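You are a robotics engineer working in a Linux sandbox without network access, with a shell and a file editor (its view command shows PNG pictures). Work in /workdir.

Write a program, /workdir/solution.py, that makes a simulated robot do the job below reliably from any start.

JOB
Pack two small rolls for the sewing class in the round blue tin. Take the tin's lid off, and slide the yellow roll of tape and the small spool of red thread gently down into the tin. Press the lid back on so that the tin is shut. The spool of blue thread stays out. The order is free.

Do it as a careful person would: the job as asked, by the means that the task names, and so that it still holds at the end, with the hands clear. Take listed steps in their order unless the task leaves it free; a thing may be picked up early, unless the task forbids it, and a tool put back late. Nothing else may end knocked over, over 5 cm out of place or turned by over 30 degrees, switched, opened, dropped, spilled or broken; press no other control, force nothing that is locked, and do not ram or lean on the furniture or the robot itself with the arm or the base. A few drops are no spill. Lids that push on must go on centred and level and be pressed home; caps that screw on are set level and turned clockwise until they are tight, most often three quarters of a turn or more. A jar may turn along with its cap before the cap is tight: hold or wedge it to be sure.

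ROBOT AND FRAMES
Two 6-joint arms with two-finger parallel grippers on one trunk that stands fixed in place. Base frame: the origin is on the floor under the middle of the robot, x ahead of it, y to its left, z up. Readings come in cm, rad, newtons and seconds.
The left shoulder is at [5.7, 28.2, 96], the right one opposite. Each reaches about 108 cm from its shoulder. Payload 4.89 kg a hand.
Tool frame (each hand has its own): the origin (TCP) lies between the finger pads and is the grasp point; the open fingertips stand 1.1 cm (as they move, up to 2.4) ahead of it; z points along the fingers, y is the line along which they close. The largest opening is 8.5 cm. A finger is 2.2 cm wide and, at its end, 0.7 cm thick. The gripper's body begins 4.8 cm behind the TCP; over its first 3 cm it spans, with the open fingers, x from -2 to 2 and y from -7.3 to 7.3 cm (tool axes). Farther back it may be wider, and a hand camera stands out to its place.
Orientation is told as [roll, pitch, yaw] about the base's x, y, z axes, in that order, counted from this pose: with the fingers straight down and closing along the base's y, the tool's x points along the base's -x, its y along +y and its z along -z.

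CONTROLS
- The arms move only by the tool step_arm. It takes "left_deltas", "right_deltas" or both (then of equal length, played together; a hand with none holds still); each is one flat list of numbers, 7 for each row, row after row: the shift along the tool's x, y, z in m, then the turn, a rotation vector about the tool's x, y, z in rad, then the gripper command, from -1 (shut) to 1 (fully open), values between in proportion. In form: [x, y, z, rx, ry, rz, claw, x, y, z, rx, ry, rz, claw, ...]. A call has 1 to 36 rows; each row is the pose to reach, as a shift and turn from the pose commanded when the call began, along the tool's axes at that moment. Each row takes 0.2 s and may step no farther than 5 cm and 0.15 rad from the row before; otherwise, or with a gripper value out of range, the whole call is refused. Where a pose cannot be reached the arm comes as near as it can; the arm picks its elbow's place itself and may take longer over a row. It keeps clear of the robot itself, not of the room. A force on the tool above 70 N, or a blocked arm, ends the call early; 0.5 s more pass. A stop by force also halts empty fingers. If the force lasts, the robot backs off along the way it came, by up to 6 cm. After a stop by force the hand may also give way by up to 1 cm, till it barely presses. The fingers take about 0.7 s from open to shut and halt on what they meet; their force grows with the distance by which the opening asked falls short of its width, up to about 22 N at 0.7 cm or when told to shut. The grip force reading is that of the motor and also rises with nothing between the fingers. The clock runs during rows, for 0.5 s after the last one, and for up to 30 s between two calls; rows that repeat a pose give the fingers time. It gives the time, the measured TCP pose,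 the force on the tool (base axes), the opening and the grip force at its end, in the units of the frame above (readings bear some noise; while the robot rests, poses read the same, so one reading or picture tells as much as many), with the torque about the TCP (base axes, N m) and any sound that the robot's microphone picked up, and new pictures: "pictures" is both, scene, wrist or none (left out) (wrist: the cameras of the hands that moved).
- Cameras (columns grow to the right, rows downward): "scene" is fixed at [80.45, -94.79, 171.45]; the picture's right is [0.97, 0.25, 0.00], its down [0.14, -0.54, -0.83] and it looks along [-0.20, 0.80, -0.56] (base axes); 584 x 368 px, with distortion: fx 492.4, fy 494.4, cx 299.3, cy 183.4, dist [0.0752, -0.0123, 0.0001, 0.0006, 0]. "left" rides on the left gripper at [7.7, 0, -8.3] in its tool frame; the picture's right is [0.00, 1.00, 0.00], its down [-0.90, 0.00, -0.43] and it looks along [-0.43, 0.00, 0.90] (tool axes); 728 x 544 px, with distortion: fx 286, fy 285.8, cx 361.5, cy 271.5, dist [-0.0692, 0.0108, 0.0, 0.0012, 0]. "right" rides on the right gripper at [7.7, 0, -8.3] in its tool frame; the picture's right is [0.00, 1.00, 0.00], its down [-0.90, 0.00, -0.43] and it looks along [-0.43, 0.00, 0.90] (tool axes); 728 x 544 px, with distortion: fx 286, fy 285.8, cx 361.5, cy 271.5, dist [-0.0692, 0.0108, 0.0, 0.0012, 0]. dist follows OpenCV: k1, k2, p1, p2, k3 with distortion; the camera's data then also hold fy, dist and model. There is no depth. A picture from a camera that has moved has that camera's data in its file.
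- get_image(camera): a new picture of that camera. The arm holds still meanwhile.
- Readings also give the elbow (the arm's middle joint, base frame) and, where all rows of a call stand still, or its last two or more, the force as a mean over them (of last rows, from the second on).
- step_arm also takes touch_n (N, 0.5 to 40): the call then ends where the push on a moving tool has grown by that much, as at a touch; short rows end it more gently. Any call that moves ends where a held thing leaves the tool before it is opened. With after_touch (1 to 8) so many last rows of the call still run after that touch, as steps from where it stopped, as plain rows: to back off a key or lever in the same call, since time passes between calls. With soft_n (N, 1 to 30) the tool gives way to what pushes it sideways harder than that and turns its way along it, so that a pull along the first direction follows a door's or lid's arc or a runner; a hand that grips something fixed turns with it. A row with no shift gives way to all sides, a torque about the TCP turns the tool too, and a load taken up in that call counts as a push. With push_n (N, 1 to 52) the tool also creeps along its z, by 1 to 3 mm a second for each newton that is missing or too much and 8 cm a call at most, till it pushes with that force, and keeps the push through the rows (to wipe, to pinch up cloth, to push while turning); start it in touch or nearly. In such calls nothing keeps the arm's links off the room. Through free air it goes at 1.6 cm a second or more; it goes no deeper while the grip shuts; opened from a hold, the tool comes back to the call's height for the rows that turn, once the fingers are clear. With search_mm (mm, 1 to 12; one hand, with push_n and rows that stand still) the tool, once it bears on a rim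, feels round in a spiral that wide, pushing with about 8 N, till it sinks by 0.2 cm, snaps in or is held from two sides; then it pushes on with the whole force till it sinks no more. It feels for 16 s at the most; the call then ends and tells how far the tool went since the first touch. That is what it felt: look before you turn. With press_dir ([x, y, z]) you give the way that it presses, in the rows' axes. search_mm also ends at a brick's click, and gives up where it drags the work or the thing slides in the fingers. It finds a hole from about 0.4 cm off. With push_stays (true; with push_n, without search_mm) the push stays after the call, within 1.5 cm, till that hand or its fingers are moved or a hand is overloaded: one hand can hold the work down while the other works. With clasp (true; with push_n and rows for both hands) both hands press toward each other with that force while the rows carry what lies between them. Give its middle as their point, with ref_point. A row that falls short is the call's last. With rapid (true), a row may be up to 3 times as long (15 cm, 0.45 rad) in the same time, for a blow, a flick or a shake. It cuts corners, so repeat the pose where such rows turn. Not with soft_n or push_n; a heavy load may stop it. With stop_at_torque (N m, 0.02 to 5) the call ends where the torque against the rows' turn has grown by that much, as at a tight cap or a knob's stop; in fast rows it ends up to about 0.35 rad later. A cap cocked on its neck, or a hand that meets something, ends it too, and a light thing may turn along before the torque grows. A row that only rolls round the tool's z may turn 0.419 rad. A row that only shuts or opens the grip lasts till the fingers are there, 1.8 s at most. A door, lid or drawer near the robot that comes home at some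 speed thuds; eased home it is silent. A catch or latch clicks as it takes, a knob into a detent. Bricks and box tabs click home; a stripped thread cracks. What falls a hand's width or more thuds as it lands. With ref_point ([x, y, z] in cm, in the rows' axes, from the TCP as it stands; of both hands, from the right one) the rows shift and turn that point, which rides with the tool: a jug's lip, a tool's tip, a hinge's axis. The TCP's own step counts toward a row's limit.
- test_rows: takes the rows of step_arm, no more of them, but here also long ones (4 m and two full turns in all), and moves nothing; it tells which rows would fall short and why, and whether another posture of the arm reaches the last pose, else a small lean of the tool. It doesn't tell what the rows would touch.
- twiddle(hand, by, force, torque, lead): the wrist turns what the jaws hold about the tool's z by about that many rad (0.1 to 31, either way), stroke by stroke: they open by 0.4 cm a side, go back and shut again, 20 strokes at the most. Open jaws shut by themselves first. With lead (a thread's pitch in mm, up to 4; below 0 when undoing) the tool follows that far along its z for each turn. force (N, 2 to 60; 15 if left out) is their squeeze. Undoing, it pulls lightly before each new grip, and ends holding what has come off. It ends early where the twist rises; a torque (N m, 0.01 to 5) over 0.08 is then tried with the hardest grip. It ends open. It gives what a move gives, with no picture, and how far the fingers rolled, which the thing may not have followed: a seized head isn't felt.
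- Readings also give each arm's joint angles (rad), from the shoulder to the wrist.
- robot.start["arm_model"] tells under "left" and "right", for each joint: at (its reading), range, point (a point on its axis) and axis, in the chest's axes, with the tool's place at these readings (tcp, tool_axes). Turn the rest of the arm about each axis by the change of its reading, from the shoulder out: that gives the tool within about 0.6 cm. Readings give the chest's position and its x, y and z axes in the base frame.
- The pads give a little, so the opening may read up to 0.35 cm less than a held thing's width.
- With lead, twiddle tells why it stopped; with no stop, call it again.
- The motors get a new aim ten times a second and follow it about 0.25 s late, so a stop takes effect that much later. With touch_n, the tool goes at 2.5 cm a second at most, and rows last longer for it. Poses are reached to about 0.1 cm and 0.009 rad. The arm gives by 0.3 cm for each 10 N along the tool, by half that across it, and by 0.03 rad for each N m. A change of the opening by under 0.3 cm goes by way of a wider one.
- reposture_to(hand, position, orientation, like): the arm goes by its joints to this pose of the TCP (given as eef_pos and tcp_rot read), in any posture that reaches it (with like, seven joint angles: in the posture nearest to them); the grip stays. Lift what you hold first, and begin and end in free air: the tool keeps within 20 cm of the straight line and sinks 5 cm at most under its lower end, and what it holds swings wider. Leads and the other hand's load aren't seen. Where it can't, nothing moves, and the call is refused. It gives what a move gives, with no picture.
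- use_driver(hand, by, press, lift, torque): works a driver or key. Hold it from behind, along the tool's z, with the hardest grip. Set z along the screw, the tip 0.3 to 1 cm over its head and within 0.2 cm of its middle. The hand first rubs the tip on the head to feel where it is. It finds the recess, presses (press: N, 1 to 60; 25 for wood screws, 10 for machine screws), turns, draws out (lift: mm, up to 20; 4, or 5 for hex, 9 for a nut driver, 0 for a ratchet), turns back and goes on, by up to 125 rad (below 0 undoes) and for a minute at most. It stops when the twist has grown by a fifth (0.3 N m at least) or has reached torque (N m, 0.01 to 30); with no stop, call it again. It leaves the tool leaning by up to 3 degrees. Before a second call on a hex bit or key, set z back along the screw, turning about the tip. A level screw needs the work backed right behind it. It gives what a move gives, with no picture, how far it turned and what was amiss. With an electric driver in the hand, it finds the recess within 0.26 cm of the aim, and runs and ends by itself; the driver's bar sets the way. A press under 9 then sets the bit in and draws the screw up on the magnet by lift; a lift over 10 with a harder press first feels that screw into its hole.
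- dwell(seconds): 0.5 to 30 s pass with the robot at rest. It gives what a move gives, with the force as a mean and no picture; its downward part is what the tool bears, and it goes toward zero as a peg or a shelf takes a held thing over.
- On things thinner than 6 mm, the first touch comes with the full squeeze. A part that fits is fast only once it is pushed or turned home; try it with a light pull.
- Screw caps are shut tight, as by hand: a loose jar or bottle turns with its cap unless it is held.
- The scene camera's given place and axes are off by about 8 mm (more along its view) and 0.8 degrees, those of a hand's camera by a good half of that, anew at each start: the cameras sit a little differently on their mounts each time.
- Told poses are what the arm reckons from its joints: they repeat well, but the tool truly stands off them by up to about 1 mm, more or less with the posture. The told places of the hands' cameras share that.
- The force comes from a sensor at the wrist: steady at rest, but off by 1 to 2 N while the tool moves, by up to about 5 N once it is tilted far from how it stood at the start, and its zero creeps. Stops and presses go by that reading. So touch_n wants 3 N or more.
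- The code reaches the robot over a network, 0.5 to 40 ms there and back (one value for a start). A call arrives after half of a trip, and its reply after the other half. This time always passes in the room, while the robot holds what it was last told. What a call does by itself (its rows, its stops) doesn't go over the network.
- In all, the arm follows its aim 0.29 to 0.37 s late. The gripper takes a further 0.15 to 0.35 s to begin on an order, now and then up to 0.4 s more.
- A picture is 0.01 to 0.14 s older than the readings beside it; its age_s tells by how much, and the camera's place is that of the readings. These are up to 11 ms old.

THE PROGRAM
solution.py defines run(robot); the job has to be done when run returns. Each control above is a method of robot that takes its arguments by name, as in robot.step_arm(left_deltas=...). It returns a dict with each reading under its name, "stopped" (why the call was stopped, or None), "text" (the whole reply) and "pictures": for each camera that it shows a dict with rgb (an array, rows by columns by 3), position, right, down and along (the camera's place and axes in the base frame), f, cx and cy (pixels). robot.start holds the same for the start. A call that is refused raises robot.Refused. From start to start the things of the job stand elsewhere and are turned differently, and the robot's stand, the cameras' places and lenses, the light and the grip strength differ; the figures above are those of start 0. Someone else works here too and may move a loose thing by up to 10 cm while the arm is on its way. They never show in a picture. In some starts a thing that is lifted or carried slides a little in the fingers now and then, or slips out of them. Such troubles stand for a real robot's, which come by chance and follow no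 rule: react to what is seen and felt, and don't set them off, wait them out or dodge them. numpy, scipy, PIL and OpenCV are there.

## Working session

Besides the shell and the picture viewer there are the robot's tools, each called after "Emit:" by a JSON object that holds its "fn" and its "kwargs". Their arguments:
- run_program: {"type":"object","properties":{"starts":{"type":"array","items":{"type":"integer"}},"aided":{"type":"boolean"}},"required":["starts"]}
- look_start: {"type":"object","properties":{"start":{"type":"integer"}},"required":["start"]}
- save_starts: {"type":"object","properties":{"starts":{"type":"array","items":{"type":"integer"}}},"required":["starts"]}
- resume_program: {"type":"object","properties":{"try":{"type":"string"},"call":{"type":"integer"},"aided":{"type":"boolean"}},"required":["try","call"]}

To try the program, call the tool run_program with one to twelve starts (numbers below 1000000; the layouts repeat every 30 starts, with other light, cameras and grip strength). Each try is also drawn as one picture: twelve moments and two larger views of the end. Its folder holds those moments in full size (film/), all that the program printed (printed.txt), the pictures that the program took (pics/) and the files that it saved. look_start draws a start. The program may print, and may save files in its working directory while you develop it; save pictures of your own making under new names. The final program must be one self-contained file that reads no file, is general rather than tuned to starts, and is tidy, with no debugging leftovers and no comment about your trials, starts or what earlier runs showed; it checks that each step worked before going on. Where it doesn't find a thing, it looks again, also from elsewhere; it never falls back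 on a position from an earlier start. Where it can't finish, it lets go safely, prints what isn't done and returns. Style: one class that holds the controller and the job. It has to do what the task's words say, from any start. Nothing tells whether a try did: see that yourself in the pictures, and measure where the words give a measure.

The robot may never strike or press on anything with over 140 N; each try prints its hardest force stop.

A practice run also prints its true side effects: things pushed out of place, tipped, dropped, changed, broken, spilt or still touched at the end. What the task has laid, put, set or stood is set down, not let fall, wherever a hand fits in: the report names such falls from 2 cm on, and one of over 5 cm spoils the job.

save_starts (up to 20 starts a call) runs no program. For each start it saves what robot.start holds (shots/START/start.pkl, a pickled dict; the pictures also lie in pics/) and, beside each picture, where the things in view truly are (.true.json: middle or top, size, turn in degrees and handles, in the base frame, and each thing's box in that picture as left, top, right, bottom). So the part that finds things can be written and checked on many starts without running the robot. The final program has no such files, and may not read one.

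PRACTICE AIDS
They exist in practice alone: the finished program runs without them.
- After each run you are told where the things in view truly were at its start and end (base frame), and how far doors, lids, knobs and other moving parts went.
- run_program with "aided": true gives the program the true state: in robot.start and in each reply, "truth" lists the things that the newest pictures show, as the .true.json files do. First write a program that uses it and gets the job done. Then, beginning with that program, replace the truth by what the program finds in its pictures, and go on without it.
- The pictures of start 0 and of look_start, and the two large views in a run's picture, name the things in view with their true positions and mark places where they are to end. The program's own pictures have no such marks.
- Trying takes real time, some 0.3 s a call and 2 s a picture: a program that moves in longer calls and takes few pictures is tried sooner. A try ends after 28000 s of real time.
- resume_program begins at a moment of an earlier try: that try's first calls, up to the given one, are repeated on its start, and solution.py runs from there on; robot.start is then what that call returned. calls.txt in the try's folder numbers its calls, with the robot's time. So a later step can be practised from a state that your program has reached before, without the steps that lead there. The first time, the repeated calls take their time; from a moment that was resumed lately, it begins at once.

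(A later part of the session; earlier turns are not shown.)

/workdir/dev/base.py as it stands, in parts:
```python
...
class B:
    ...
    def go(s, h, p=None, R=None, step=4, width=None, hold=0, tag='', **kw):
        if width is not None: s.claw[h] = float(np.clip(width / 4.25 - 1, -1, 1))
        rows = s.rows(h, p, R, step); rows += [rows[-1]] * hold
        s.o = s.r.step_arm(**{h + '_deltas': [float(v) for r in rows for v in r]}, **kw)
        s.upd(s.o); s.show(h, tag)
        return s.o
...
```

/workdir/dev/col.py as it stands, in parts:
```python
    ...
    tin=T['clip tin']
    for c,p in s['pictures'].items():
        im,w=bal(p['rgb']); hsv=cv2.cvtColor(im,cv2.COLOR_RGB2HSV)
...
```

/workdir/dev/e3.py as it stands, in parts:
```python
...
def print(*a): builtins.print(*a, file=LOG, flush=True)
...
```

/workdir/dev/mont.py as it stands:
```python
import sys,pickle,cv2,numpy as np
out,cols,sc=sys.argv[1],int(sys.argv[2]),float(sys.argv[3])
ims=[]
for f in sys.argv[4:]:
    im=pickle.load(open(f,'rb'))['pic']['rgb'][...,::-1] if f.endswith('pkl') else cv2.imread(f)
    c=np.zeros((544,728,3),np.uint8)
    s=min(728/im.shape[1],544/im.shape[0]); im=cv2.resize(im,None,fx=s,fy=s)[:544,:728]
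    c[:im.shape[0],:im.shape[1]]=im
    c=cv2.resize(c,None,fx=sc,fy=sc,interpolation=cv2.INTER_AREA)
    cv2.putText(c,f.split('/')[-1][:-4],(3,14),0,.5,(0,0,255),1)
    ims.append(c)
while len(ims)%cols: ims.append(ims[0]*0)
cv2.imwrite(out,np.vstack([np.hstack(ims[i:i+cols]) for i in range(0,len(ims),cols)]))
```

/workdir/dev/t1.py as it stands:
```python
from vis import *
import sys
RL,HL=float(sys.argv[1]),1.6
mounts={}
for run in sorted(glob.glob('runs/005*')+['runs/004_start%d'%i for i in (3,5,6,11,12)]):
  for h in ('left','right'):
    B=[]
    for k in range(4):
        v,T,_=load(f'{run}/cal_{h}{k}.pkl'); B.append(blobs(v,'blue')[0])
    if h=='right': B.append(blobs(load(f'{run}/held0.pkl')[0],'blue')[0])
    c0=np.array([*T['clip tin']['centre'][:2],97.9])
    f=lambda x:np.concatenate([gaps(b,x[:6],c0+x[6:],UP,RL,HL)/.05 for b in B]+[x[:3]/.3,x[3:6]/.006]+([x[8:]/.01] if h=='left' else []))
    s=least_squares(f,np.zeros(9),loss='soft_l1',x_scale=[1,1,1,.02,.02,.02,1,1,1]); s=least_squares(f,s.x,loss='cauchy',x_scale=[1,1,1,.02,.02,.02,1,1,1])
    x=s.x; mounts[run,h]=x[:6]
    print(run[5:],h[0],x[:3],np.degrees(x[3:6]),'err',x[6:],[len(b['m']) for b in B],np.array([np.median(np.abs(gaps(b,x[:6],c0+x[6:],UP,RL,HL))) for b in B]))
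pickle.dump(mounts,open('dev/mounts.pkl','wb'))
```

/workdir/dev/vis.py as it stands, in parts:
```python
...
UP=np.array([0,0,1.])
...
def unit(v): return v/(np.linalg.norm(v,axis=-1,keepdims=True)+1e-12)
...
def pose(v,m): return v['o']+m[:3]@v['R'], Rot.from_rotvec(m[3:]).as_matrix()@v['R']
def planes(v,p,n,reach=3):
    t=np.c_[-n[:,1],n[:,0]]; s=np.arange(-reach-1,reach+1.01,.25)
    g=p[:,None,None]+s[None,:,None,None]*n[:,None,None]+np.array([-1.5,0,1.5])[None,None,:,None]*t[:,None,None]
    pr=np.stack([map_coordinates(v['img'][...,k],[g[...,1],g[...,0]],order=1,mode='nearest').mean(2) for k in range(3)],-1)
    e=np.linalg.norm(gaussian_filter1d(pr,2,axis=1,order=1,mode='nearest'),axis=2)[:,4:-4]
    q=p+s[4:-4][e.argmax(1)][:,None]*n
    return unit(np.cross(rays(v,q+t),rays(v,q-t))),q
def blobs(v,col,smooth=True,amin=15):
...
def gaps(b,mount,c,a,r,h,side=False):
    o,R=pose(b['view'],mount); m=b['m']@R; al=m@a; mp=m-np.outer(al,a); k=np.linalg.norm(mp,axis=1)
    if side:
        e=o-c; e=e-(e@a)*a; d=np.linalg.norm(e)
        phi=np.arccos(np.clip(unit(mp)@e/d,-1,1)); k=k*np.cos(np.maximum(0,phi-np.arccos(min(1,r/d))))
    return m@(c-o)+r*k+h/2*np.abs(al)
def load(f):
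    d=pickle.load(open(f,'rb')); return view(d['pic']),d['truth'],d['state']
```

```bash
cd /workdir; python3 dev/t1.py 9.93 > /dev/null; cat > dev/t3.py <<'E'
from vis import *
import os
mounts=pickle.load(open('dev/mounts.pkl','rb'))
def proj(v,m,X):
    o,R=pose(v,m); return cv2.projectPoints((np.array(X,float)-o)@R.T,np.zeros(3),np.zeros(3),v['K'],v['dist'])[0].reshape(-1,2)
S={}
for run in sorted(glob.glob('runs/005*')):
  for name,h,col,files,r,hh,side in [('masking tape','right','yellow',['tape0','tape1'],5.6,2.5,False),('red thread spool','left','red',['spool0','spool1'],1.3,4,True),('lid','right','blue',['lid0'],9.93,1.6,False),('masking tape','right','yellow',['tapein'],5.6,2.5,False),('masking tape','right','yellow',['tapeheld0','tapeheld1'],5.6,2.5,False)]:
    for fn in files:
        v,T,_=load(f'{run}/{fn}.pkl'); m=mounts[run,h]
        if name not in T: continue
        c=np.array(T[name]['centre'])
        if name=='lid': c[2]=90.8
        B=blobs(v,col,not side)
        if not B: print(run,fn,'none'); continue
        b=min(B,key=lambda b:np.mean(np.abs(gaps(b,m,c,UP,r,hh,side))))
        f=lambda x:np.r_[gaps(b,m,c+[x[0],x[1],0],UP,r+x[2],hh+x[3],side)/.05,x[3]*(0 if side else 100)]
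        s=least_squares(f,np.zeros(4),loss='cauchy')
        S.setdefault(fn,[]).append([*s.x,np.median(np.abs(s.fun))*.05,np.mean(np.abs(s.fun)<3),len(b['m'])])
  for fn,h in (('tapein','right'),('spoolin','left'),('tapeheld1','right'),('spoolheld1','left')):
    v,T,_=load(f'{run}/{fn}.pkl'); m=mounts[run,h]; c=np.array([*T['clip tin']['centre'][:2],98.5])
    a=np.arange(90)*np.pi/45; ring=np.c_[np.cos(a),np.sin(a),0*a]; p=proj(v,m,c+9.8*ring); t=unit(np.roll(p,1,0)-np.roll(p,-1,0)); n=np.c_[t[:,1],-t[:,0]]; n*=np.sign(((p-p.mean(0))*n).sum(1))[:,None]
    M,q=planes(v,p,n,3); b=dict(m=M,view=v)
    s=least_squares(lambda x:gaps(b,m,c+[x[0],x[1],0],UP,9.8+x[2],0)/.05,np.zeros(3),loss='cauchy')
    S.setdefault('rim'+fn,[]).append([*s.x,np.median(np.abs(s.fun))*.05,np.mean(np.abs(s.fun)<2)])
for k,v in S.items(): v=np.array(v); print(k,np.median(v,0),np.percentile(np.abs(v-np.median(v,0)),80,axis=0))
E
python3 dev/t3.py; R=runs/005_start; python3 dev/mont.py pics/a.png 3 .62 ${R}7/spool1.pkl ${R}4/spool1.pkl ${R}8/spoolin.pkl ${R}8/spoolheld1.pkl ${R}15/tapeheld1.pkl ${R}10/held2.pkl
```

```text
tape0 [ 0.02 -0.01  0.02 -0.    0.01  0.99 67.  ] [0.11 0.12 0.02 0.   0.   0.04 3.  ]
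tape1 [ 0.09  0.02  0.03 -0.    0.    0.99 62.  ] [0.12 0.1  0.03 0.   0.   0.01 3.  ]
spool0 [-0.46  0.03 -0.15 -3.51  0.02  1.   72.  ] [0.11 0.35 0.04 0.24 0.01 0.   0.  ]
spool1 [-0.32  0.04 -0.09 -1.95  0.01  1.   72.  ] [0.14 0.23 0.01 0.13 0.   0.   0.  ]
lid0 [-0.03 -0.04  0.02  0.    0.01  1.   72.  ] [0.15 0.1  0.04 0.   0.   0.03 0.  ]
tapein [ 0.02  0.06  0.02 -0.    0.01  0.87 64.  ] [0.07 0.13 0.03 0.   0.   0.07 4.4 ]
tapeheld0 [ 0.13  0.05  0.04  0.    0.    1.   47.  ] [ 0.18  0.13  0.07  0.    0.    0.03 10.  ]
tapeheld1 [ 0.11 -0.05  0.05  0.    0.01  1.   43.  ] [0.19 0.08 0.08 0.   0.   0.   4.  ]
rimtapein [-0.04  0.02 -0.08  0.03  0.84] [0.13 0.12 0.06 0.   0.03]
rimspoolin [-0.01  0.01 -0.09  0.03  0.86] [0.07 0.06 0.02 0.01 0.05]
rimtapeheld1 [ 0.02 -0.04 -0.07  0.03  0.78] [0.06 0.1  0.05 0.   0.06]
rimspoolheld1 [ 0.01 -0.05 -0.06  0.02  0.86] [0.06 0.05 0.02 0.   0.03]
```

View /workdir/pics/a.png

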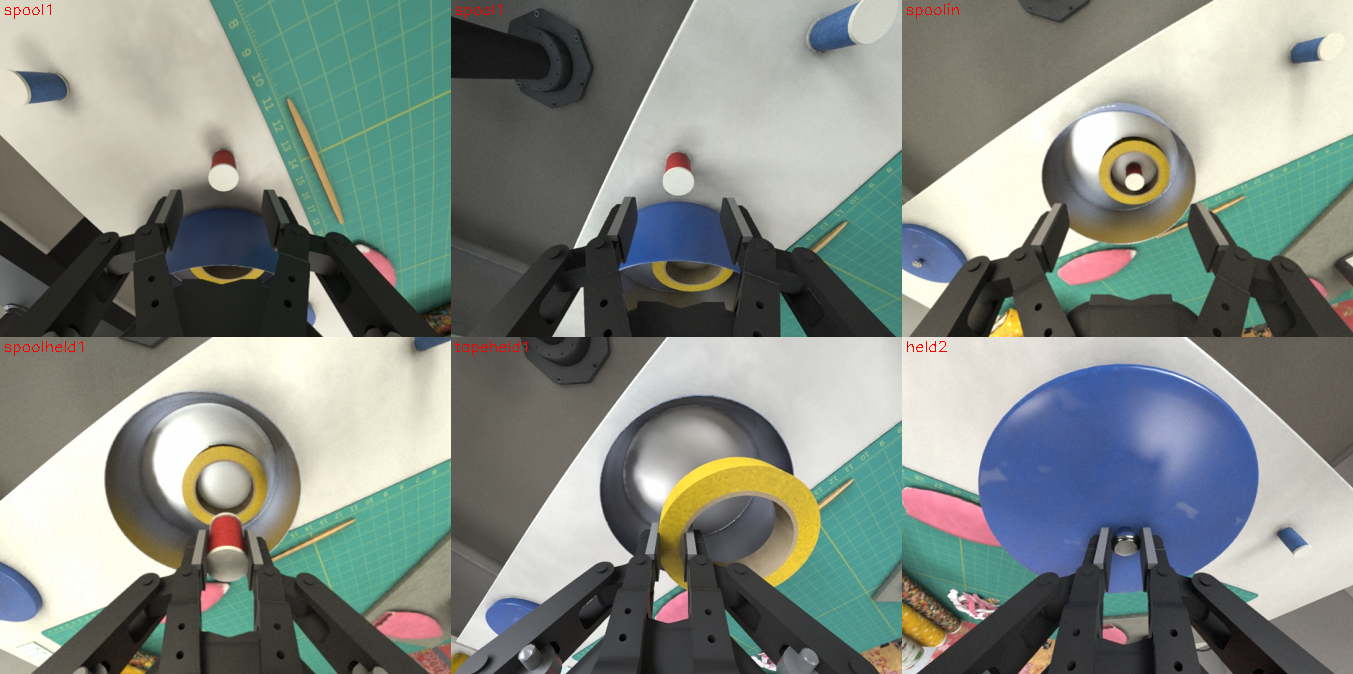

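```bash
cd /workdir; cat > dev/main.py <<'E'
"""Pack the yellow tape and the red spool into the round blue tin and press its lid back on.

Lengths are in cm, in the base frame. Every thing is modelled as a cylinder with a centre and an
axis, and is found by fitting that cylinder to the outline of its colour in the pictures.
A tool pose is a pair of a position and a rotation matrix whose columns are the tool's axes.
"""
from types import SimpleNamespace as Record

import cv2
import numpy as np
from numpy.linalg import norm
from scipy.ndimage import distance_transform_edt, gaussian_filter1d, map_coordinates, maximum_filter1d
from scipy.optimize import least_squares
from scipy.spatial.transform import Rotation, Slerp

UP = np.array([0.0, 0.0, 1.0])
FLAT = np.array([1.0, 1.0, 0.0])
FINGERS_DOWN = np.diag([-1.0, 1.0, -1.0])
SIDE = {"left": 1, "right": -1}
OTHER = {"left": "right", "right": "left"}

TIN, SHUT_TIN, RIM, LID = "tin", "shut tin", "rim", "lid"
TAPE, SPOOL, BLUE_SPOOL = "yellow tape", "red spool", "blue spool"
SHAPES = {
    TIN: Record(radius=9.73, height=8.5, bore=9.45, colour="blue"),
    SHUT_TIN: Record(radius=9.93, height=8.7, bore=0.0, colour="blue"),
    RIM: Record(radius=9.73, height=0.0, bore=0.0, colour=None),
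    LID: Record(radius=9.93, height=1.6, bore=0.0, colour="blue"),
    TAPE: Record(radius=5.62, height=2.5, bore=3.85, colour="yellow"),
    SPOOL: Record(radius=1.4, height=4.6, bore=0.0, colour="red"),
    BLUE_SPOOL: Record(radius=1.4, height=4.6, bore=0.0, colour="blue"),
}
THREAD = Record(radius=1.25, height=4.0, overhang=0.3)
KNOB = Record(width=2.1, head=1.3, top=1.8)  # heights over the lid's top face
TIN_FLOOR = 0.4
COLOURS = {  # hue and its spread in degrees, least saturation, levels of chroma to cut at
    "blue": (224, 18, 0.2, (0.1,)),
    "yellow": (48, 11, 0.45, (0.15, 0.5)),
    "red": (2, 12, 0.35, (0.1,)),
}
TANGENTS = 72

FULL_OPENING = 8.5
MAX_ROWS = 36
MAX_STRETCH = 0.99  # share of the arm's length
MAX_ROLL = 2.8
MAX_TILT = 0.85
HOVER = {LID: 4.2, TAPE: 11.8, SPOOL: 11.0}  # height over its place at which a thing crosses the rim
ATTEMPTS = 10


class TinPacker:
    """The controller and the job."""

    def __init__(self, robot):
        self.robot = robot
        self.state = robot.start
        self.arms = {hand: self.arm_geometry(hand) for hand in SIDE}
        self.opening = dict.fromkeys(SIDE, FULL_OPENING)
        self.mounts = {camera: np.zeros(6) for camera in ("scene", *SIDE)}
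        self.resting_hands = set()
        self.table = None  # height of the table top
        self.bare = None  # map of the bare table
        self.poses = {}
        self.hands = {}  # which hand deals with which thing
        self.load = None  # what is held, with its pose in the tool's frame
        self.wall_bias = np.zeros(3)
        self.snapped = False
        self.packed = set()
        self.shut = False

    # ------------------------------------------------------------------ the job

    def run(self):
        try:
            self.prepare()
            self.open_tin()
            self.fill_tin()
            self.shut_tin()
        except (RuntimeError, self.robot.Refused) as trouble:
            print(f"Stopping: {trouble}.")
        try:
            self.let_go_safely()
        except (RuntimeError, self.robot.Refused) as trouble:
            print(f"The hands may not be clear: {trouble}.")
        undone = [f"the {name} is not in the tin" for name in (TAPE, SPOOL) if name not in self.packed]
        if not self.shut:
            undone.append("the lid has not been pressed back on")
        print(f"Not done: {'; '.join(undone)}." if undone else "Done: both rolls are in the tin and it is shut.")

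    def prepare(self):
        """Find the tin, calibrate both hand cameras on it and survey the table."""
        self.find_shut_tin()
        heights, views = [], []
        for hand in SIDE:
            heights.append(self.calibrate(hand))
            views.append(self.survey(hand))
        self.set_shut_tin(self.poses[TIN].centre, np.mean(heights))
        self.map_table(views)
        views.append(self.picture("scene"))
        for name in (TAPE, SPOOL, BLUE_SPOOL):
            if not self.spot(name, views) and not self.search(name) and name != BLUE_SPOOL:
                raise RuntimeError(f"the {name} is nowhere to be seen")
        self.hands[LID] = self.nearer_hand(self.free_place(LID))

    def open_tin(self):
        """Take the lid off and lay it flat on a free part of the table."""
        for _ in range(ATTEMPTS):
            lid = self.locate(LID)
            if lid.resting and lid.centre[2] < self.table + 2 and self.gap(LID, TIN) > 0.5:
                self.find_open_tin(self.hands[LID])
                return
            if self.pick(LID, self.free_place(LID)):
                self.lay_on_table()
        raise RuntimeError("the lid could not be laid aside")

    def fill_tin(self):
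        """Pack both rolls and look that they lie below the rim."""
        for _ in range(3):
            for name in (TAPE, SPOOL):
                if name not in self.packed:
                    self.pack(name)
            view = self.find_open_tin(self.hands[LID])
            for name in (TAPE, SPOOL):
                if not (self.spot(name, [view], self.poses[name].centre, 2) and self.is_inside(name)):
                    self.locate(name)
            self.packed = {name for name in self.packed if self.is_inside(name)}
            if len(self.packed) == 2:
                return
        raise RuntimeError("the rolls do not stay in the tin")

    def pack(self, name):
        for _ in range(ATTEMPTS):
            pose = self.locate(name)
            if self.is_inside(name) and (pose.resting or name == SPOOL or not self.plan_grasp(name)):
                self.packed.add(name)
                return
            if self.pick(name):
                if not self.lower_into_tin() and self.load:
                    self.lay_on_table()
        raise RuntimeError(f"the {name} could not be put into the tin")

    def shut_tin(self):
        """Put the lid on until it is both heard to snap and seen to sit home."""
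        for _ in range(ATTEMPTS):
            lid = self.locate(LID)
            if self.snapped and self.is_seated(lid):
                self.shut = True
                return
            if self.pick(LID):
                if not self.press_lid_on() and self.load:
                    self.lay_on_table()
                    self.open_tin()
        raise RuntimeError("the lid does not snap on")

    def let_go_safely(self):
        if self.load:
            hand = self.load.hand
            position, rotation = self.tool(hand)
            lowest = (self.hand_points(0) @ rotation.T + position)[:, 2].min()
            self.shift(hand, -UP * (lowest - self.table - 0.3), step=0.3, touch_n=4)
            self.release()
        if TIN in self.poses:
            for hand in SIDE:
                self.rest(hand)

    def is_inside(self, name):
        pose, tin = self.poses[name], self.poses[TIN]
        within = norm((pose.centre - tin.centre) * FLAT) < SHAPES[TIN].radius - 0.5
        return within and self.top(name, pose) < self.top(TIN, tin) - 0.3

    def is_seated(self, lid):
        off = lid.centre - self.place_in_tin(LID) - UP * SHAPES[LID].height / 2
        return norm(off * FLAT) < 0.8 and abs(off[2]) < 0.45 and norm(lid.axis * FLAT) < 0.04

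    # ------------------------------------------------------------------ picking and placing

    def pick(self, name, place=None):
        """Grasp a thing that has just been located and lift it a little. Tells whether it is held."""
        hand = self.hand_for(name)
        grasp = self.plan_grasp(name, place)
        if not grasp:
            raise RuntimeError(f"the fingers cannot get at the {name}")
        position, rotation = grasp.position, grasp.rotation
        back = -5.5 * rotation[:, 2]
        self.opening[hand] = grasp.opening
        if not self.travel(hand, position + back, rotation):
            return False
        moved = self.displacement(name, hand)
        if norm(moved) > 0.8:
            return False
        position = position + moved
        self.follow(hand, [(position + 0.8 * back, rotation), (position, rotation)], step=0.5, touch_n=5)
        if norm(self.tool(hand)[0] - position) > 0.7 or norm(self.displacement(name, hand)) > 0.8:
            self.shift(hand, back)
            return False
        self.grip(hand, 0)
        self.load = self.as_load(name, hand, self.poses[name], self.tool(hand), grasp.width)
        if not self.is_gripping():
            self.load = None
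            self.grip(hand, grasp.opening)
            self.shift(hand, back)
            return False
        del self.poses[name]
        self.shift(hand, UP * 2.4, step=0.6)
        return self.check_load(self.picture(hand))

    def displacement(self, name, hand):
        """Look once more at a thing near the fingers and tell how far it is from where it was."""
        before, view = self.poses[name], self.picture(hand)
        now = self.refit(name, view, before, loose=not before.resting)
        if not now:
            self.spot(name, [view], before.centre, 15)
            return np.full(3, np.inf)
        now.resting = before.resting
        self.poses[name] = now
        return (now.centre - before.centre) * (FLAT if before.resting else 1)

    def is_gripping(self):
        return -0.9 < self.state[f"{self.load.hand}_width"] - self.load.width < 1.3

    def check_load(self, view=None):
        """Tell whether the load is still held; with a view, measure anew how it sits in the fingers."""
        load = self.load
        if not self.is_gripping():
            print(f"The {load.name} slipped out of the fingers.")
            self.release()
            self.poses[load.name].centre[2] = self.table + 3
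            self.note(self.robot.dwell(seconds=1.0))
            views = [self.picture(camera) for camera in (load.hand, "scene")]
            self.spot(load.name, views, self.poses[load.name].centre, 30)
            return False
        pose = view and self.refit(load.name, view, self.load_pose(), loose=True)
        if pose:
            self.load = self.as_load(load.name, load.hand, pose, self.tool(load.hand), load.width)
        return True

    def release(self):
        """Open the fingers a little and draw them straight out."""
        load, hand = self.load, self.load.hand
        self.poses[load.name] = self.load_pose()
        self.load = None
        self.grip(hand, load.width + 1.4)
        position, rotation = self.tool(hand)
        clear = position - 3.5 * rotation[:, 2]
        above = clear + UP * max(self.table + 13 - clear[2], 0)
        self.follow(hand, [(clear, rotation), (above, rotation)], step=1.5)

    def carry(self, place, height):
        """Bring the load to a height over a place (None: its place in the tin)."""
        goal = self.plan_put(self.load, self.tool(self.load.hand)[1], place)
        if not goal:
            return False
        arrived = self.travel(self.load.hand, goal.position + UP * height, goal.rotation)
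        return self.check_load() and arrived

    def set_down(self, level):
        """Lower the load until it is felt and seen to rest on that level, and let go."""
        hand = self.load.hand
        for _ in range(4):
            height = self.bottom(self.load.name, self.load_pose()) - level
            touched = height > 1.5 and not self.shift(hand, -UP * (height - 0.8), step=0.5, touch_n=4)
            if not touched:
                touched = not self.shift(hand, -UP * (min(height, 1.5) + 0.4), step=0.15, touch_n=3.5)
            if not self.check_load(self.picture(hand)):
                return False
            height = self.bottom(self.load.name, self.load_pose()) - level
            if touched and abs(height) < 0.6:
                self.release()
                return True
            if height < -0.6:
                break
        self.shift(hand, UP * 3)
        self.check_load()
        return False

    def lay_on_table(self):
        """Set the load down on a free part of the table, unless it slips out on the way."""
        name = self.load.name
        for _ in range(4):
            if self.carry(self.free_place(name), 3) and self.check_load(self.picture(self.load.hand)):
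                self.set_down(self.table)
            if not self.load:
                return
            views = [self.picture(camera) for camera in self.mounts]
            for other in {TAPE, SPOOL, BLUE_SPOOL} - {name} - self.packed:
                self.spot(other, views)
        raise RuntimeError(f"there is no place to lay the {name}")

    def lower_into_tin(self):
        name, hand = self.load.name, self.load.hand
        self.track_tin(OTHER[hand], least=1.0)
        for _ in range(4):
            if not self.carry(None, HOVER[name]):
                return False
            view = self.picture(hand)
            if not self.check_load(view):
                return False
            if not self.find_rim(view):
                self.track_tin(OTHER[hand])
            if TAPE in self.packed:
                self.spot(TAPE, [view], self.poses[TIN].centre, 6)
            position, rotation = self.tool(hand)
            goal = self.plan_put(self.load, rotation)
            if not goal:
                return False
            if norm((goal.position - position) * FLAT) < 2.5:
                self.follow(hand, [(goal.position + UP * (HOVER[name] - 1), goal.rotation)], step=1.5)
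                return self.check_load() and self.set_down(self.table + TIN_FLOOR)
        return False

    def press_lid_on(self):
        """Centre and level the held lid over the tin and press it down until it snaps."""
        hand = self.load.hand
        correction = np.zeros(3)
        self.track_tin(OTHER[hand])
        for _ in range(5):
            if not self.carry(None, HOVER[LID]):
                return False
            if self.track_tin(OTHER[hand]) > 1:
                continue
            for height in (2.6, 1.9):
                if not self.check_load(self.picture(hand)):
                    return False
                rotation = self.levelled(self.load, self.tool(hand)[1])
                home = self.put_position(self.load, rotation, self.place_in_tin(LID) + correction)
                self.follow(hand, [(home + UP * height, rotation)], step=0.5)
            for force in (12, 25):
                self.shift(hand, UP * (home[2] - 1.5 - self.tool(hand)[0][2]), step=0.15, touch_n=force)
                if not self.check_load(self.picture(hand)):
                    return False
                if not self.snapped and not self.is_seated(self.load_pose()):
                    break
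            if self.snapped:
                self.release()
                return True
            # A lid that has caught on the rim is high on the side to which it has to go.
            correction -= 0.15 * self.unit(self.load_pose().axis * FLAT)
            self.shift(hand, UP * 2.5, step=0.6)
            if not self.check_load(self.picture(hand)):
                return False
        return False

    # ------------------------------------------------------------------ planning

    def holds(self, name):
        """Ways to take a thing, as (point, closing axis, way of approach, width, cost)."""
        shape, pose = SHAPES[name], self.poses[name]
        centre, axis = pose.centre, pose.axis
        wall = (shape.radius + shape.bore) / 2
        for across in self.ring(axis, 24):
            if name == LID:
                yield centre + axis * (shape.height / 2 + KNOB.head), across, -axis, KNOB.width, 0
            elif name == TAPE:
                for side in (-1, 1):
                    yield centre + side * wall * across, across, -axis, shape.radius - shape.bore, 0
            elif abs(across[2]) < 0.3:
                yield centre, across, self.unit(across * across[2] - UP), 2 * shape.radius, 0
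        if name != LID and axis[2] < 0.65:
            down = self.unit(axis * axis[2] - UP)
            for side in (-1, 1):
                yield centre - down * wall * (name == TAPE), side * axis, down, shape.height, 2

    def plan_grasp(self, name, place=None):
        """Choose the grasp that is most upright, well in reach, clear of all else and fit to put the thing."""
        hand, pose = self.hand_for(name), self.poses[name]
        in_tin = norm((pose.centre - self.poses[TIN].centre) * FLAT) < SHAPES[TIN].radius
        floor = self.table + TIN_FLOOR * in_tin + 0.3
        options = []
        for point, across, approach, width, extra in self.holds(name):
            for lean in (0, 0.15, -0.15, 0.3, -0.3, 0.55, -0.55):
                along = self.turn(across * lean) @ approach
                tilt = np.arccos(np.clip(-along[2], -1, 1))
                depth = (KNOB.head - 0.25 - 1.1 * abs(np.sin(lean))) / np.cos(lean) if name == LID else 1.0
                rotation = np.column_stack([np.cross(across, along), across, along])
                dip = 1.1 * abs(rotation[2, 0]) + (width / 2 + 1.5) * abs(across[2])
                depth = min(depth, (point[2] - dip - floor) / max(-along[2], 0.1))
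                if tilt > MAX_TILT or depth < 0.25:
                    continue
                position = point + along * (depth - self.fingertip(width))
                strain = max(self.strain(hand, position + UP * lift, rotation) for lift in (0, 5))
                for spare in (2.6, 1.4):
                    cost = extra + 3 * abs(lean) + 1.5 * tilt + strain + 0.5 * (2.6 - spare)
                    options.append(Record(position=position, rotation=rotation, width=width,
                                          opening=width + spare, cost=cost))
        best, put_costs = Record(cost=np.inf), {}
        for grasp in sorted(options, key=lambda option: option.cost):
            if grasp.cost >= best.cost:
                break
            points = self.hand_points(grasp.opening) @ grasp.rotation.T + grasp.position
            points = np.vstack([points - back * grasp.rotation[:, 2] for back in (0, 2, 4)])
            if points[:, 2].min() < floor - 0.2 or self.distances(name, pose, points).min() < 0.05:
                continue
            grasp.cost += self.crowding(points, name)
            if grasp.cost < best.cost:
                load = self.as_load(name, hand, pose, (grasp.position, grasp.rotation), grasp.width)
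                key = tuple(np.round([*load.centre, *load.axis], 1))
                if key not in put_costs:
                    goal = self.plan_put(load, grasp.rotation, place, turn_cost=0)
                    put_costs[key] = min(goal.cost, 5) if goal else 6
                grasp.cost += put_costs[key]
                best = min(best, grasp, key=lambda option: option.cost)
        return best if best.cost < np.inf else None

    def plan_put(self, load, rotation, place=None, turn_cost=0.8):
        """Choose the tool pose that sets a load on a place (None: its place in the tin)."""
        level = self.levelled(load, rotation)
        points = self.hand_points(load.width + 1.4)
        if place is None and load.name != SPOOL and abs((level @ load.axis)[2]) < 0.99:
            return None
        best = Record(cost=np.inf)
        for angle in sorted(np.arange(-12, 12) * np.pi / 12, key=abs):
            turned = self.turn(UP * angle) @ level
            target = self.place_in_tin(load.name) if place is None else place
            if place is None and load.name == TAPE:
                # The tape and the hand beside it share the room in the tin.
                aside = turned @ (load.centre + [0, 0, 5]) * FLAT
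                target = target + self.unit(aside) * min(0.4 * norm(aside), 2.2)
            position = self.put_position(load, turned, target)
            hover = HOVER[load.name] if place is None else 5
            cost = turn_cost * abs(angle) + self.strain(load.hand, position + UP * hover, turned)
            if cost < best.cost and not (place is None and load.name == LID):
                cost += self.crowding(points @ turned.T + position, load.name)
            if cost < best.cost:
                best = Record(position=position, rotation=turned, cost=cost)
        return best if best.cost < np.inf else None

    def levelled(self, load, rotation):
        """The nearest turn of the tool in which the load is level, as far as the hand may tilt."""
        axis = rotation @ load.axis
        goal = self.unit(axis * FLAT) if load.name == SPOOL and abs(axis[2]) < 0.7 else UP * np.copysign(1, axis[2])
        swing = self.unit(np.cross(axis, goal)) * np.arccos(np.clip(axis @ goal, -1, 1))
        for share in np.linspace(1, 0, 21):
            turned = self.turn(swing * share) @ rotation
            if -turned[2, 2] > np.cos(MAX_TILT):
                break
        return turned

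    def put_position(self, load, rotation, place):
        pose = Record(centre=rotation @ load.centre, axis=rotation @ load.axis)
        return place - pose.centre * FLAT - UP * self.bottom(load.name, pose)

    def place_in_tin(self, name):
        """Where a thing's foot belongs: the lid on the rim, the tape on the floor, the spool in the tape's hole."""
        middle = self.poses[TAPE if name == SPOOL and TAPE in self.packed else TIN].centre
        height = SHAPES[SHUT_TIN].height - SHAPES[LID].height if name == LID else TIN_FLOOR
        return middle * FLAT + UP * (self.table + height)

    def free_place(self, name):
        """A place on the bare table, near the thing and in easy reach, with room all round."""
        cells, radius = self.bare.cells, SHAPES[name].radius
        start = (self.load_pose() if self.load else self.poses[name]).centre
        room = self.bare.room - radius
        cost = norm((cells - start) * FLAT, axis=2) + 8 * np.maximum(4 - room, 0)
        cost[room < 0] = np.inf
        for other, pose in self.poses.items():
            if other != name:
                gap = norm((cells - pose.centre) * FLAT, axis=2) - radius - SHAPES[other].radius
                cost += 8 * np.maximum((5 if name == LID else 9) - gap, 0)
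                cost[gap < 2] = np.inf
                if name == LID and other in (SPOOL, BLUE_SPOOL) and other not in self.packed:
                    cost += 40 * ((cells - start) @ ((pose.centre - start) * FLAT) > 0)
        hands = [self.hands[name]] if name in self.hands else SIDE
        reach = np.min([norm((cells - self.arms[hand].base) * FLAT, axis=2) / self.arms[hand].length
                        for hand in hands], axis=0)
        cost += 200 * np.maximum(reach - 0.97, 0)
        if cost.min() == np.inf:
            raise RuntimeError(f"there is no room on the table for the {name}")
        return cells.reshape(-1, 3)[cost.argmin()]

    def crowding(self, points, name):
        """The cost of these points' nearness to the things other than the named one."""
        room = min(self.distances(other, pose, points).min() for other, pose in self.poses.items() if other != name)
        return np.inf if room < 0.2 else 3 * max(0.8 - room, 0) + 0.3 * max(2.5 - room, 0)

    def nearer_hand(self, point):
        return min(SIDE, key=lambda hand: norm(point - self.arms[hand].base))

    def hand_for(self, name):
        """A thing keeps its hand unless it lies well on the other side of the tin."""
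        aside = self.poses[name].centre[1] - self.poses[TIN].centre[1]
        if name not in self.hands or aside * SIDE[self.hands[name]] < -10:
            self.hands[name] = "left" if aside > 0 else "right"
        return self.hands[name]

    # ------------------------------------------------------------------ finding things

    def find_shut_tin(self):
        """Find the tin roughly, and the table's height from the tin's known size."""
        views = [self.as_view(camera, picture) for camera, picture in self.robot.start["pictures"].items()]
        for yaw in (0.0, 0.6, -0.6, None):
            found = []
            for view in views:
                origin, axes = self.camera(view)
                for blob in self.blobs(view, SHUT_TIN)[:4]:
                    guess = origin + blob.ray @ axes * SHAPES[SHUT_TIN].radius / blob.size
                    pose = self.fit(SHUT_TIN, [blob], guess, UP, height_slack=50)
                    if pose.support > 0.4 and self.in_reach(pose.centre):
                        found.append(pose)
            if found:
                tin = self.most_agreed(found, 10)
                self.set_shut_tin(tin.centre, self.bottom(SHUT_TIN, tin))
                return
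            if yaw is not None:
                for hand, side in SIDE.items():
                    self.follow(hand, [(self.tool(hand)[0], self.attitude(-side * yaw, 0.5))])
                views = [self.picture(camera) for camera in self.mounts]
        raise RuntimeError("the tin is nowhere to be seen")

    def set_shut_tin(self, middle, table):
        self.table = table
        self.poses[TIN] = Record(centre=middle * FLAT + UP * (table + SHAPES[TIN].height / 2), axis=UP)
        self.poses[LID] = Record(centre=self.place_in_tin(LID) + UP * SHAPES[LID].height / 2, axis=UP)

    def calibrate(self, hand):
        """Learn how a hand's camera sits on its mount from several views of the tin. Gives the table's height."""
        self.rest(OTHER[hand])
        for _ in range(4):
            blobs = []
            for distance, turn, pitch in ((17, 0, 0.5), (12, -1.2, 0.25), (7, 0, 0), (12, 1.2, 0.25)):
                view = self.look(hand, self.poses[LID].centre, distance, turn * SIDE[hand], pitch)
                fits = [self.fit(SHUT_TIN, [blob], self.poses[TIN].centre, UP, height_slack=5)
                        for blob in self.blobs(view, SHUT_TIN)[:2]]
                tin = max(fits, key=lambda pose: pose.support, default=None)
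                if not tin or tin.support < 0.3:
                    break
                blobs += tin.blobs
                self.set_shut_tin(tin.centre, self.bottom(SHUT_TIN, tin))
            else:
                def misses(x):
                    return [self.gaps(SHUT_TIN, blob, x[6:], UP, self.camera(blob.view, x[:6])) for blob in blobs]

                def residuals(x):
                    return np.r_[self.soften(np.concatenate(misses(x)) / 0.05), x[:3] / 0.4, x[3:6] / 0.007]

                x = least_squares(residuals, np.r_[np.zeros(6), tin.centre], method="lm", x_scale="jac").x
                if max(np.median(np.abs(miss)) for miss in misses(x)) < 0.07 and norm(x[:3]) < 2.5:
                    self.mounts[hand] = x[:6]
                    self.set_shut_tin(x[6:], x[8] - SHAPES[SHUT_TIN].height / 2)
                    return self.table
        raise RuntimeError(f"the {hand} camera's views of the tin do not agree")

    def survey(self, hand, aside=30):
        """A wide view of this hand's side of the table."""
        position = self.poses[TIN].centre + [-14, SIDE[hand] * aside, 25]
        self.opening[hand] = FULL_OPENING
        self.travel(hand, position, self.attitude(0, 0.35))
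        return self.picture(hand)

    def map_table(self, views):
        """Map, in cells of 1 cm, how far each point of the table is from anything but bare white top."""
        x, y = np.meshgrid(np.arange(30.0, 110), np.arange(-100.0, 100), indexing="ij")
        cells = np.dstack([x, y, np.full(x.shape, self.table)])
        bare = np.zeros(x.shape, bool)
        for view in views:
            colour = self.sample(view.hsv, self.project(view, cells))
            bare |= (colour[..., 1] < 0.16) & (colour[..., 2] > 0.68)
        self.bare = Record(cells=cells, room=distance_transform_edt(np.pad(bare, 1))[1:-1, 1:-1])

    def search(self, name):
        """Look for a thing all over the table, from one place after another."""
        if self.spot(name, [self.picture(camera) for camera in self.mounts]):
            return True
        for aside in (30, 55, 5):
            for hand in sorted(SIDE, key=lambda hand: hand != self.hands.get(name)):
                self.rest(OTHER[hand])
                if self.spot(name, [self.survey(hand, aside), self.picture("scene")]):
                    return True
        for hand, turn in (("left", 0), ("left", -1.4), ("right", 0), ("right", 1.4)):
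            if self.spot(name, [self.look(hand, self.poses[TIN].centre, 18, turn)]):
                return True
        return False

    def locate(self, name):
        """Measure a thing's pose from close by; from two sides unless it rests level."""
        for attempt, turn in enumerate((0, 0, 0.9, -0.9, 0, 0.5)):
            if attempt % 3 == 1 and not self.search(name):
                continue
            first = self.inspect(name, turn)
            if first and first.resting:
                return first
            second = first and self.inspect(name, turn + 1 if turn <= 0 else turn - 1)
            if second and second.resting:
                return second
            if second:
                pose = self.fit_tilted(name, first.blobs + second.blobs, second.centre)
                if pose.support > 0.3 and pose.support > 0.35 * (first.support + second.support):
                    self.poses[name] = pose
                    return pose
        raise RuntimeError(f"the {name} cannot be found")

    def inspect(self, name, turn):
        pose = self.poses[name]
        distance = self.top(name, pose) - pose.centre[2] + {LID: 11, TAPE: 12, SPOOL: 9}[name]
        view = self.look(self.hand_for(name), pose.centre, distance, turn, 0.3 if name == SPOOL else 0)
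        return self.spot(name, [view], pose.centre, 20)

    def look(self, hand, target, distance, turn=0.0, pitch=0.0):
        """Point the open hand at a target, leaning outward as far as the reach demands, and take a picture."""
        self.rest(OTHER[hand])
        outward = self.unit((target - self.arms[hand].base) * FLAT)
        upright = self.attitude(np.arctan2(outward[1], outward[0]) + turn, pitch)
        for lean in np.arange(0, MAX_TILT, 0.07):
            rotation = self.turn(np.cross(outward, UP) * lean) @ upright
            position = target - rotation @ [2, 0, distance]
            while position[2] < self.safe_height(self.hand_points(FULL_OPENING), position, rotation, 2.5):
                position = position - rotation[:, 2]
            if self.posture(hand, position, rotation)[0] < MAX_STRETCH - 0.015:
                break
        self.opening[hand] = FULL_OPENING
        self.travel(hand, position, rotation)
        return self.picture(hand)

    def find_open_tin(self, hand):
        """Measure the open tin by its rim, and tie to that what the resting hand sees of its wall."""
        for distance, turn in ((16, 0), (22, 0.7), (22, -0.7), (16, 0)):
            self.rest(OTHER[hand])
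            self.track_tin(OTHER[hand], least=1.0)
            before = self.poses[TIN].centre
            view = self.look(hand, before, distance, turn)
            if self.find_rim(view) and norm(self.poses[TIN].centre - before) < 3:
                wall = self.tin_wall(OTHER[hand])
                if wall is not None and norm(self.poses[TIN].centre - wall) < 0.8:
                    self.wall_bias = (self.poses[TIN].centre - wall) * FLAT
                return view
        raise RuntimeError("the open tin cannot be found")

    def tin_wall(self, hand):
        """The tin's centre by the foot of its wall, which stays in view under a hand or the lid."""
        view, tin = self.picture(hand), self.poses[TIN]
        fits = [self.fit(TIN, [blob], tin.centre, UP, height_slack=0.001) for blob in self.blobs(view, TIN)[:3]]
        fits = [pose for pose in fits if pose.support > 0.2 and norm(pose.centre - tin.centre) < 14]
        return max(fits, key=lambda pose: pose.support).centre if fits else None

    def track_tin(self, hand, least=0.1):
        """Follow the tin if it has been moved. Tells by how much."""
        wall = self.tin_wall(hand)
        moved = np.zeros(3) if wall is None else (wall + self.wall_bias - self.poses[TIN].centre) * FLAT
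        if norm(moved) > least:
            self.move_tin(moved)
        return norm(moved)

    def move_tin(self, moved):
        for name in (TIN, *self.packed):
            self.poses[name].centre = self.poses[name].centre + moved

    def find_rim(self, view):
        """Find the open tin as the circle of edges near where it was."""
        ring = self.ring(UP, TANGENTS) * SHAPES[RIM].radius
        expected = self.poses[TIN].centre * FLAT + UP * (self.table + SHAPES[TIN].height)
        smooth = cv2.GaussianBlur(view.image, (0, 0), 1.5)
        slopes = np.dstack([cv2.Sobel(smooth, -1, *order, scale=0.125) for order in ((1, 0), (0, 1))])

        def outline(centres):
            pixels = self.project(view, centres[..., None, :] + ring)
            along = self.unit(np.roll(pixels, -1, -2) - np.roll(pixels, 1, -2))
            return pixels, along[..., ::-1] * [-1, 1]

        for span in (1.5, 12):
            steps = np.arange(-span, span + 0.1, 0.3)
            centres = expected + np.array([[x, y, 0] for x in steps for y in steps])
            pixels, normals = outline(centres)
            slope = self.sample(slopes, pixels)
            edges = norm(slope[..., :3] * normals[..., :1] + slope[..., 3:] * normals[..., 1:], axis=-1)
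            centre = centres[np.sqrt(np.minimum(edges, 0.1)).sum(1).argmax()]
            for reach in (5, 3):
                pixels, normals = outline(centre)
                seen = self.sample(view.hsv, pixels)[:, 2] > 0
                if seen.sum() < TANGENTS / 3:
                    break
                blob = Record(view=view, planes=self.edge_planes(view, pixels[seen], normals[seen], reach))
                rim = self.fit(RIM, [blob], centre * FLAT + expected * UP, UP)
                centre = rim.centre
            else:
                if rim.support > 0.6:
                    self.move_tin((centre - expected) * FLAT)
                    return True
        return False

    def spot(self, name, views, near=None, within=np.inf):
        """Recognise a thing in these views, and remember and give its pose."""
        shape, found = SHAPES[name], []
        for view in views:
            origin, axes = self.camera(view)
            for blob in self.blobs(view, name):
                ray = blob.ray @ axes
                distance = (self.table + 3 - origin[2]) / min(ray[2], -0.05)
                guess = origin + ray * distance
                size = blob.size * distance / np.hypot(shape.radius, shape.height / 2)
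                nearby = near is None or norm((guess - near) * FLAT) < within + shape.radius + 2
                if 0.3 < size < 2.2 and nearby and self.in_reach(guess):
                    pose = self.explain(name, blob, origin, ray)
                    nearby = near is None or norm((pose.centre - near) * FLAT) < within
                    if pose.support > self.least_support(name) and nearby:
                        found.append(pose)
        if not found:
            return None
        self.poses[name] = self.most_agreed(found, 5)
        return self.poses[name]

    def explain(self, name, blob, origin, ray):
        """The pose that explains a blob: resting on the table or in the tin if it can be, else tilted."""
        shape, fits = SHAPES[name], []
        stances = [(UP, shape.height / 2)]
        if name == SPOOL:
            stances += [(axis, shape.radius) for axis in self.ring(UP, 8)[:4]]
        for level in (self.table, self.place_in_tin(name)[2]):
            for axis, height in stances:
                guess = origin + ray * (level + height - origin[2]) / ray[2]
                over_tin = norm((guess - self.poses[TIN].centre) * FLAT) < SHAPES[TIN].radius
                if name == LID or over_tin == (level > self.table):
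                    fits.append(self.fit(name, [blob], guess, axis))
        best = max((pose for pose in fits if pose.resting), default=Record(support=0),
                   key=lambda pose: pose.support + 0.03 * pose.axis[2])
        if best.support > 0.85 * len(blob.planes) / TANGENTS:
            return best
        tilted = self.fit_tilted(name, [blob], origin + ray * (self.table + 4 - origin[2]) / ray[2])
        if not -1.5 < self.bottom(name, tilted) - self.table < (9 if name == LID else 4):
            tilted.support = 0
        return best if best.support > max(tilted.support - 0.12, 0) else tilted

    def refit(self, name, view, pose, loose):
        """A thing's pose in a view, close to the pose expected."""
        slack = dict(height_slack=0.4, tilt_slack=0.08, side_slack=0.4) if loose else {}
        fits = [self.fit(name, [blob], pose.centre, pose.axis, **slack) for blob in self.blobs(view, name)[:4]]
        fits = [fit for fit in fits if norm(fit.centre - pose.centre) < 3.5
                and fit.support > 0.7 * self.least_support(name)]
        return max(fits, key=lambda fit: fit.support, default=None)

    def in_reach(self, point):
        return any(norm(point - arm.base) < 1.25 * arm.length for arm in self.arms.values())

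    @staticmethod
    def least_support(name):
        return 0.6 if name in (SPOOL, BLUE_SPOOL) else 0.3

    @staticmethod
    def most_agreed(poses, radius):
        """Of the poses that most views agree on, the best seen."""
        def backing(pose):
            votes = {}
            for other in poses:
                if norm(other.centre - pose.centre) < radius:
                    view = id(other.blobs[0].view)
                    votes[view] = max(votes.get(view, 0), other.support + 0.3 * other.resting)
            own = pose.support + 0.12 * pose.resting + 0.3 * (pose.blobs[0].view.camera != "scene")
            return sum(votes.values()) + 0.5 * own
        return max(poses, key=backing)

    # ------------------------------------------------------------------ fitting cylinders to outlines

    def fit(self, name, blobs, centre, axis, height_slack=0.03, tilt_slack=0.002, side_slack=100.0):
        """Fit a thing to the planes that graze it. Its support is the share of a whole outline that agrees."""
        cameras = [self.camera(blob.view) for blob in blobs]
        noise = [0.03 + 1.2 * norm(centre - origin) / blob.view.matrix[0, 0]
                 for blob, (origin, _) in zip(blobs, cameras)]
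        swings = self.ring(axis, 4)[:2]
        yaw_slack = 1.0 if abs(axis[2]) < 0.1 else tilt_slack
        slack = np.array([side_slack, side_slack, height_slack, yaw_slack, tilt_slack])

        def misses(x):
            pose = centre + x[:3], self.unit(axis + x[3:] @ swings)
            return np.concatenate([self.gaps(name, blob, *pose, camera) / scale
                                   for blob, camera, scale in zip(blobs, cameras, noise)])

        x = np.zeros(5)
        for loss in (self.soften, np.arctan):
            x = least_squares(lambda x: np.concatenate([loss(misses(x)), x / slack]), x, method="lm",
                              x_scale=[1, 1, 1, 0.2, 0.2], ftol=1e-4, max_nfev=200).x
        fitted = self.unit(axis + x[3:] @ swings)
        return Record(centre=centre + x[:3], axis=fitted * np.copysign(1, fitted[2]), blobs=blobs,
                      support=np.exp(-misses(x) ** 2 / 2).sum() / TANGENTS / len(blobs),
                      resting=tilt_slack < 0.01 and abs(x[2]) < 0.35)

    def fit_tilted(self, name, blobs, centre):
        axes = [UP, *self.unit(self.ring(UP, 4) + UP), *self.unit(self.ring(UP, 8)[:4] + 0.15 * UP)]
        fits = [self.fit(name, blobs, centre, axis, height_slack=3, tilt_slack=1) for axis in axes]
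        return max(fits, key=lambda pose: pose.support)

    def gaps(self, name, blob, centre, axis, camera):
        """How far a thing in this pose stands out beyond each of the planes that graze a blob."""
        origin, axes = camera
        normals = blob.planes @ axes
        along = normals @ axis
        across = np.sqrt(np.maximum(1 - along ** 2, 1e-12))
        radius, end = SHAPES[name].radius, SHAPES[name].height / 2 * np.abs(along)
        if name == SHUT_TIN:
            radius = np.where(along > 0, radius, SHAPES[TIN].radius)
        elif name in (SPOOL, BLUE_SPOOL):
            # Only the near side of the thread has colour, and the nearer flange hides a part of it.
            rise = (origin - centre) @ axis
            outward = origin - centre - rise * axis
            distance = max(norm(outward), THREAD.radius + 0.5)
            bearing = np.arccos(np.clip(normals @ self.unit(outward) / across, -1, 1))
            radius = THREAD.radius * np.cos(np.maximum(bearing - np.arccos(THREAD.radius / distance), 0))
            half = THREAD.height / 2
            hidden = min(THREAD.overhang * max(abs(rise) - half, 0) / (distance - THREAD.radius), 2 * half)
            toward = along * np.copysign(1, rise)
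            end = np.maximum((half - hidden) * toward, -half * toward)
        return normals @ (centre - origin) + radius * across + end

    @staticmethod
    def soften(misses):
        return misses / (1 + misses ** 2) ** 0.25

    # ------------------------------------------------------------------ pictures

    def picture(self, camera):
        reply = self.robot.get_image(camera=camera)
        self.listen(reply)
        return self.as_view(camera, reply["pictures"][camera])

    @staticmethod
    def as_view(camera, picture):
        """A picture balanced so that the table is white, with its camera's data."""
        image = cv2.GaussianBlur(np.asarray(picture["rgb"], np.float32), (0, 0), 0.8)
        pixels = image[::3, ::3].reshape(-1, 3)
        paleness = pixels.min(1)
        low, high = np.percentile(paleness, [88, 98])
        image /= np.maximum(np.median(pixels[(paleness >= low) & (paleness <= high)], 0), 1)
        matrix = [[picture["f"], 0, picture["cx"]], [0, picture.get("fy", picture["f"]), picture["cy"]], [0, 0, 1]]
        return Record(camera=camera, image=image, hsv=cv2.cvtColor(image, cv2.COLOR_RGB2HSV),
                      origin=np.array(picture["position"], float),
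                      axes=np.array([picture["right"], picture["down"], picture["along"]], float),
                      matrix=np.array(matrix, float), dist=np.array(picture.get("dist", np.zeros(5)), float))

    def camera(self, view, mount=None):
        """A camera's place and axes, corrected for how it sits on its mount."""
        mount = self.mounts[view.camera] if mount is None else mount
        return view.origin + mount[:3] @ view.axes, self.turn(mount[3:]) @ view.axes

    def blobs(self, view, name):
        """The patches of a thing's colour, largest first, each with the planes through the camera that graze it."""
        hue, spread, saturation, chromas = COLOURS[SHAPES[name].colour]
        h, s, v = cv2.split(view.hsv)
        coloured = (np.abs((h - hue + 180) % 360 - 180) < spread) & (s > saturation)
        rounded = name not in (SPOOL, BLUE_SPOOL)
        normals = self.ring(UP, TANGENTS)[:, :2]
        contours, blobs = [], []
        for chroma in chromas:
            mask = cv2.morphologyEx(np.uint8(coloured & (s * v > chroma)), cv2.MORPH_OPEN, np.ones((3, 3)))
            contours += cv2.findContours(mask, cv2.RETR_LIST, cv2.CHAIN_APPROX_NONE)[0]
        for contour in contours:
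            area = cv2.contourArea(cv2.convexHull(contour))
            is_hole = cv2.contourArea(contour, oriented=True) > 0
            if is_hole or area < (250 if rounded else 15):
                continue
            line = gaussian_filter1d(contour[:, 0].astype(float), 2 if rounded else 0.7, axis=0, mode="wrap")
            pixels = line[(line @ normals.T).argmax(0)] + 0.5 * normals
            valid = ((pixels > 2) & (pixels < np.array(h.shape[::-1]) - 3)).all(1)
            if rounded:
                # A corner in a round thing's outline is where something hides it.
                strides = [norm(pixels - np.roll(pixels, step, 0), axis=1) for step in (-2, 2)]
                valid &= np.minimum(*strides) > 0.04 * np.sqrt(area / np.pi)
            if valid.sum() < 12:
                continue
            planes = self.edge_planes(view, pixels[valid], normals[valid], 2.5 if rounded else 1)
            if name == TIN:
                planes = planes[planes @ view.axes @ UP < -0.1]
            rays = self.unit(self.rays(view, pixels))
            ray = self.unit(rays.max(0) + rays.min(0))
            blobs.append(Record(view=view, planes=planes, area=area, ray=ray, size=norm(rays - ray, axis=1).max()))
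        return sorted(blobs, key=lambda blob: -blob.area)

    def edge_planes(self, view, pixels, normals, reach):
        """Move outline points onto the sharpest edge along their normals; give the planes that graze them."""
        along = normals[:, ::-1] * [-1, 1]
        steps = np.arange(-reach - 1, reach + 1.01, 0.25)
        lines = pixels[:, None] + steps[:, None] * normals[:, None]
        profiles = sum(self.sample(view.image, lines + side * along[:, None], "nearest") for side in (-1.5, 0, 1.5))
        sharpness = norm(gaussian_filter1d(profiles, 2, axis=1, order=1, mode="nearest"), axis=2)
        edge = pixels + steps[4:-4][sharpness[:, 4:-4].argmax(1), None] * normals
        return self.unit(np.cross(self.rays(view, edge + along), self.rays(view, edge - along)))

    @staticmethod
    def sample(image, pixels, outside="constant"):
        return np.stack([map_coordinates(image[..., k], [pixels[..., 1], pixels[..., 0]], order=1, mode=outside)
                         for k in range(image.shape[2])], -1)

    @staticmethod
    def rays(view, pixels):
        stop = (cv2.TERM_CRITERIA_COUNT + cv2.TERM_CRITERIA_EPS, 30, 1e-6)
        points = cv2.undistortPointsIter(pixels.reshape(-1, 1, 2), view.matrix, view.dist, None, None, stop)
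        return np.c_[points[:, 0], np.ones(len(points))]

    def project(self, view, points):
        origin, axes = self.camera(view)
        local = (points - origin) @ axes.T
        x, y = (local[..., k] / np.maximum(local[..., 2], 0.1) for k in (0, 1))
        k1, k2, p1, p2, k3 = view.dist
        square = np.minimum(x * x + y * y, 4)
        radial = 1 + square * (k1 + square * (k2 + square * k3))
        x, y = (x * radial + 2 * p1 * x * y + p2 * (square + 2 * x * x),
                y * radial + 2 * p2 * x * y + p1 * (square + 2 * y * y))
        return np.stack([x, y], -1) * view.matrix.diagonal()[:2] + view.matrix[:2, 2]

    # ------------------------------------------------------------------ moving

    def tool(self, hand):
        rotation = Rotation.from_euler("xyz", self.state[f"{hand}_tcp_rot"]).as_matrix() @ FINGERS_DOWN
        return np.array(self.state[f"{hand}_eef_pos"], float), rotation

    def note(self, reply):
        self.state = reply
        self.listen(reply)

    def listen(self, reply):
        """The lid snaps as it goes home and pops as it comes off."""
        heard = str(reply.get("heard"))
        if "snap" in heard or "pop" in heard:
            self.snapped = heard.rfind("snap") > heard.rfind("pop")

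    def follow(self, hand, poses, step=4.0, **options):
        """Move the tool straight from pose to pose. Tells whether it arrived without a stop."""
        self.resting_hands.discard(hand)
        path = [self.tool(hand)]
        for position, rotation in poses:
            start, frame = path[-1]
            swing = Rotation.from_matrix(frame.T @ rotation).as_rotvec()
            count = int(np.ceil(max(norm(position - start) / step, norm(swing) / 0.12) - 1e-6))
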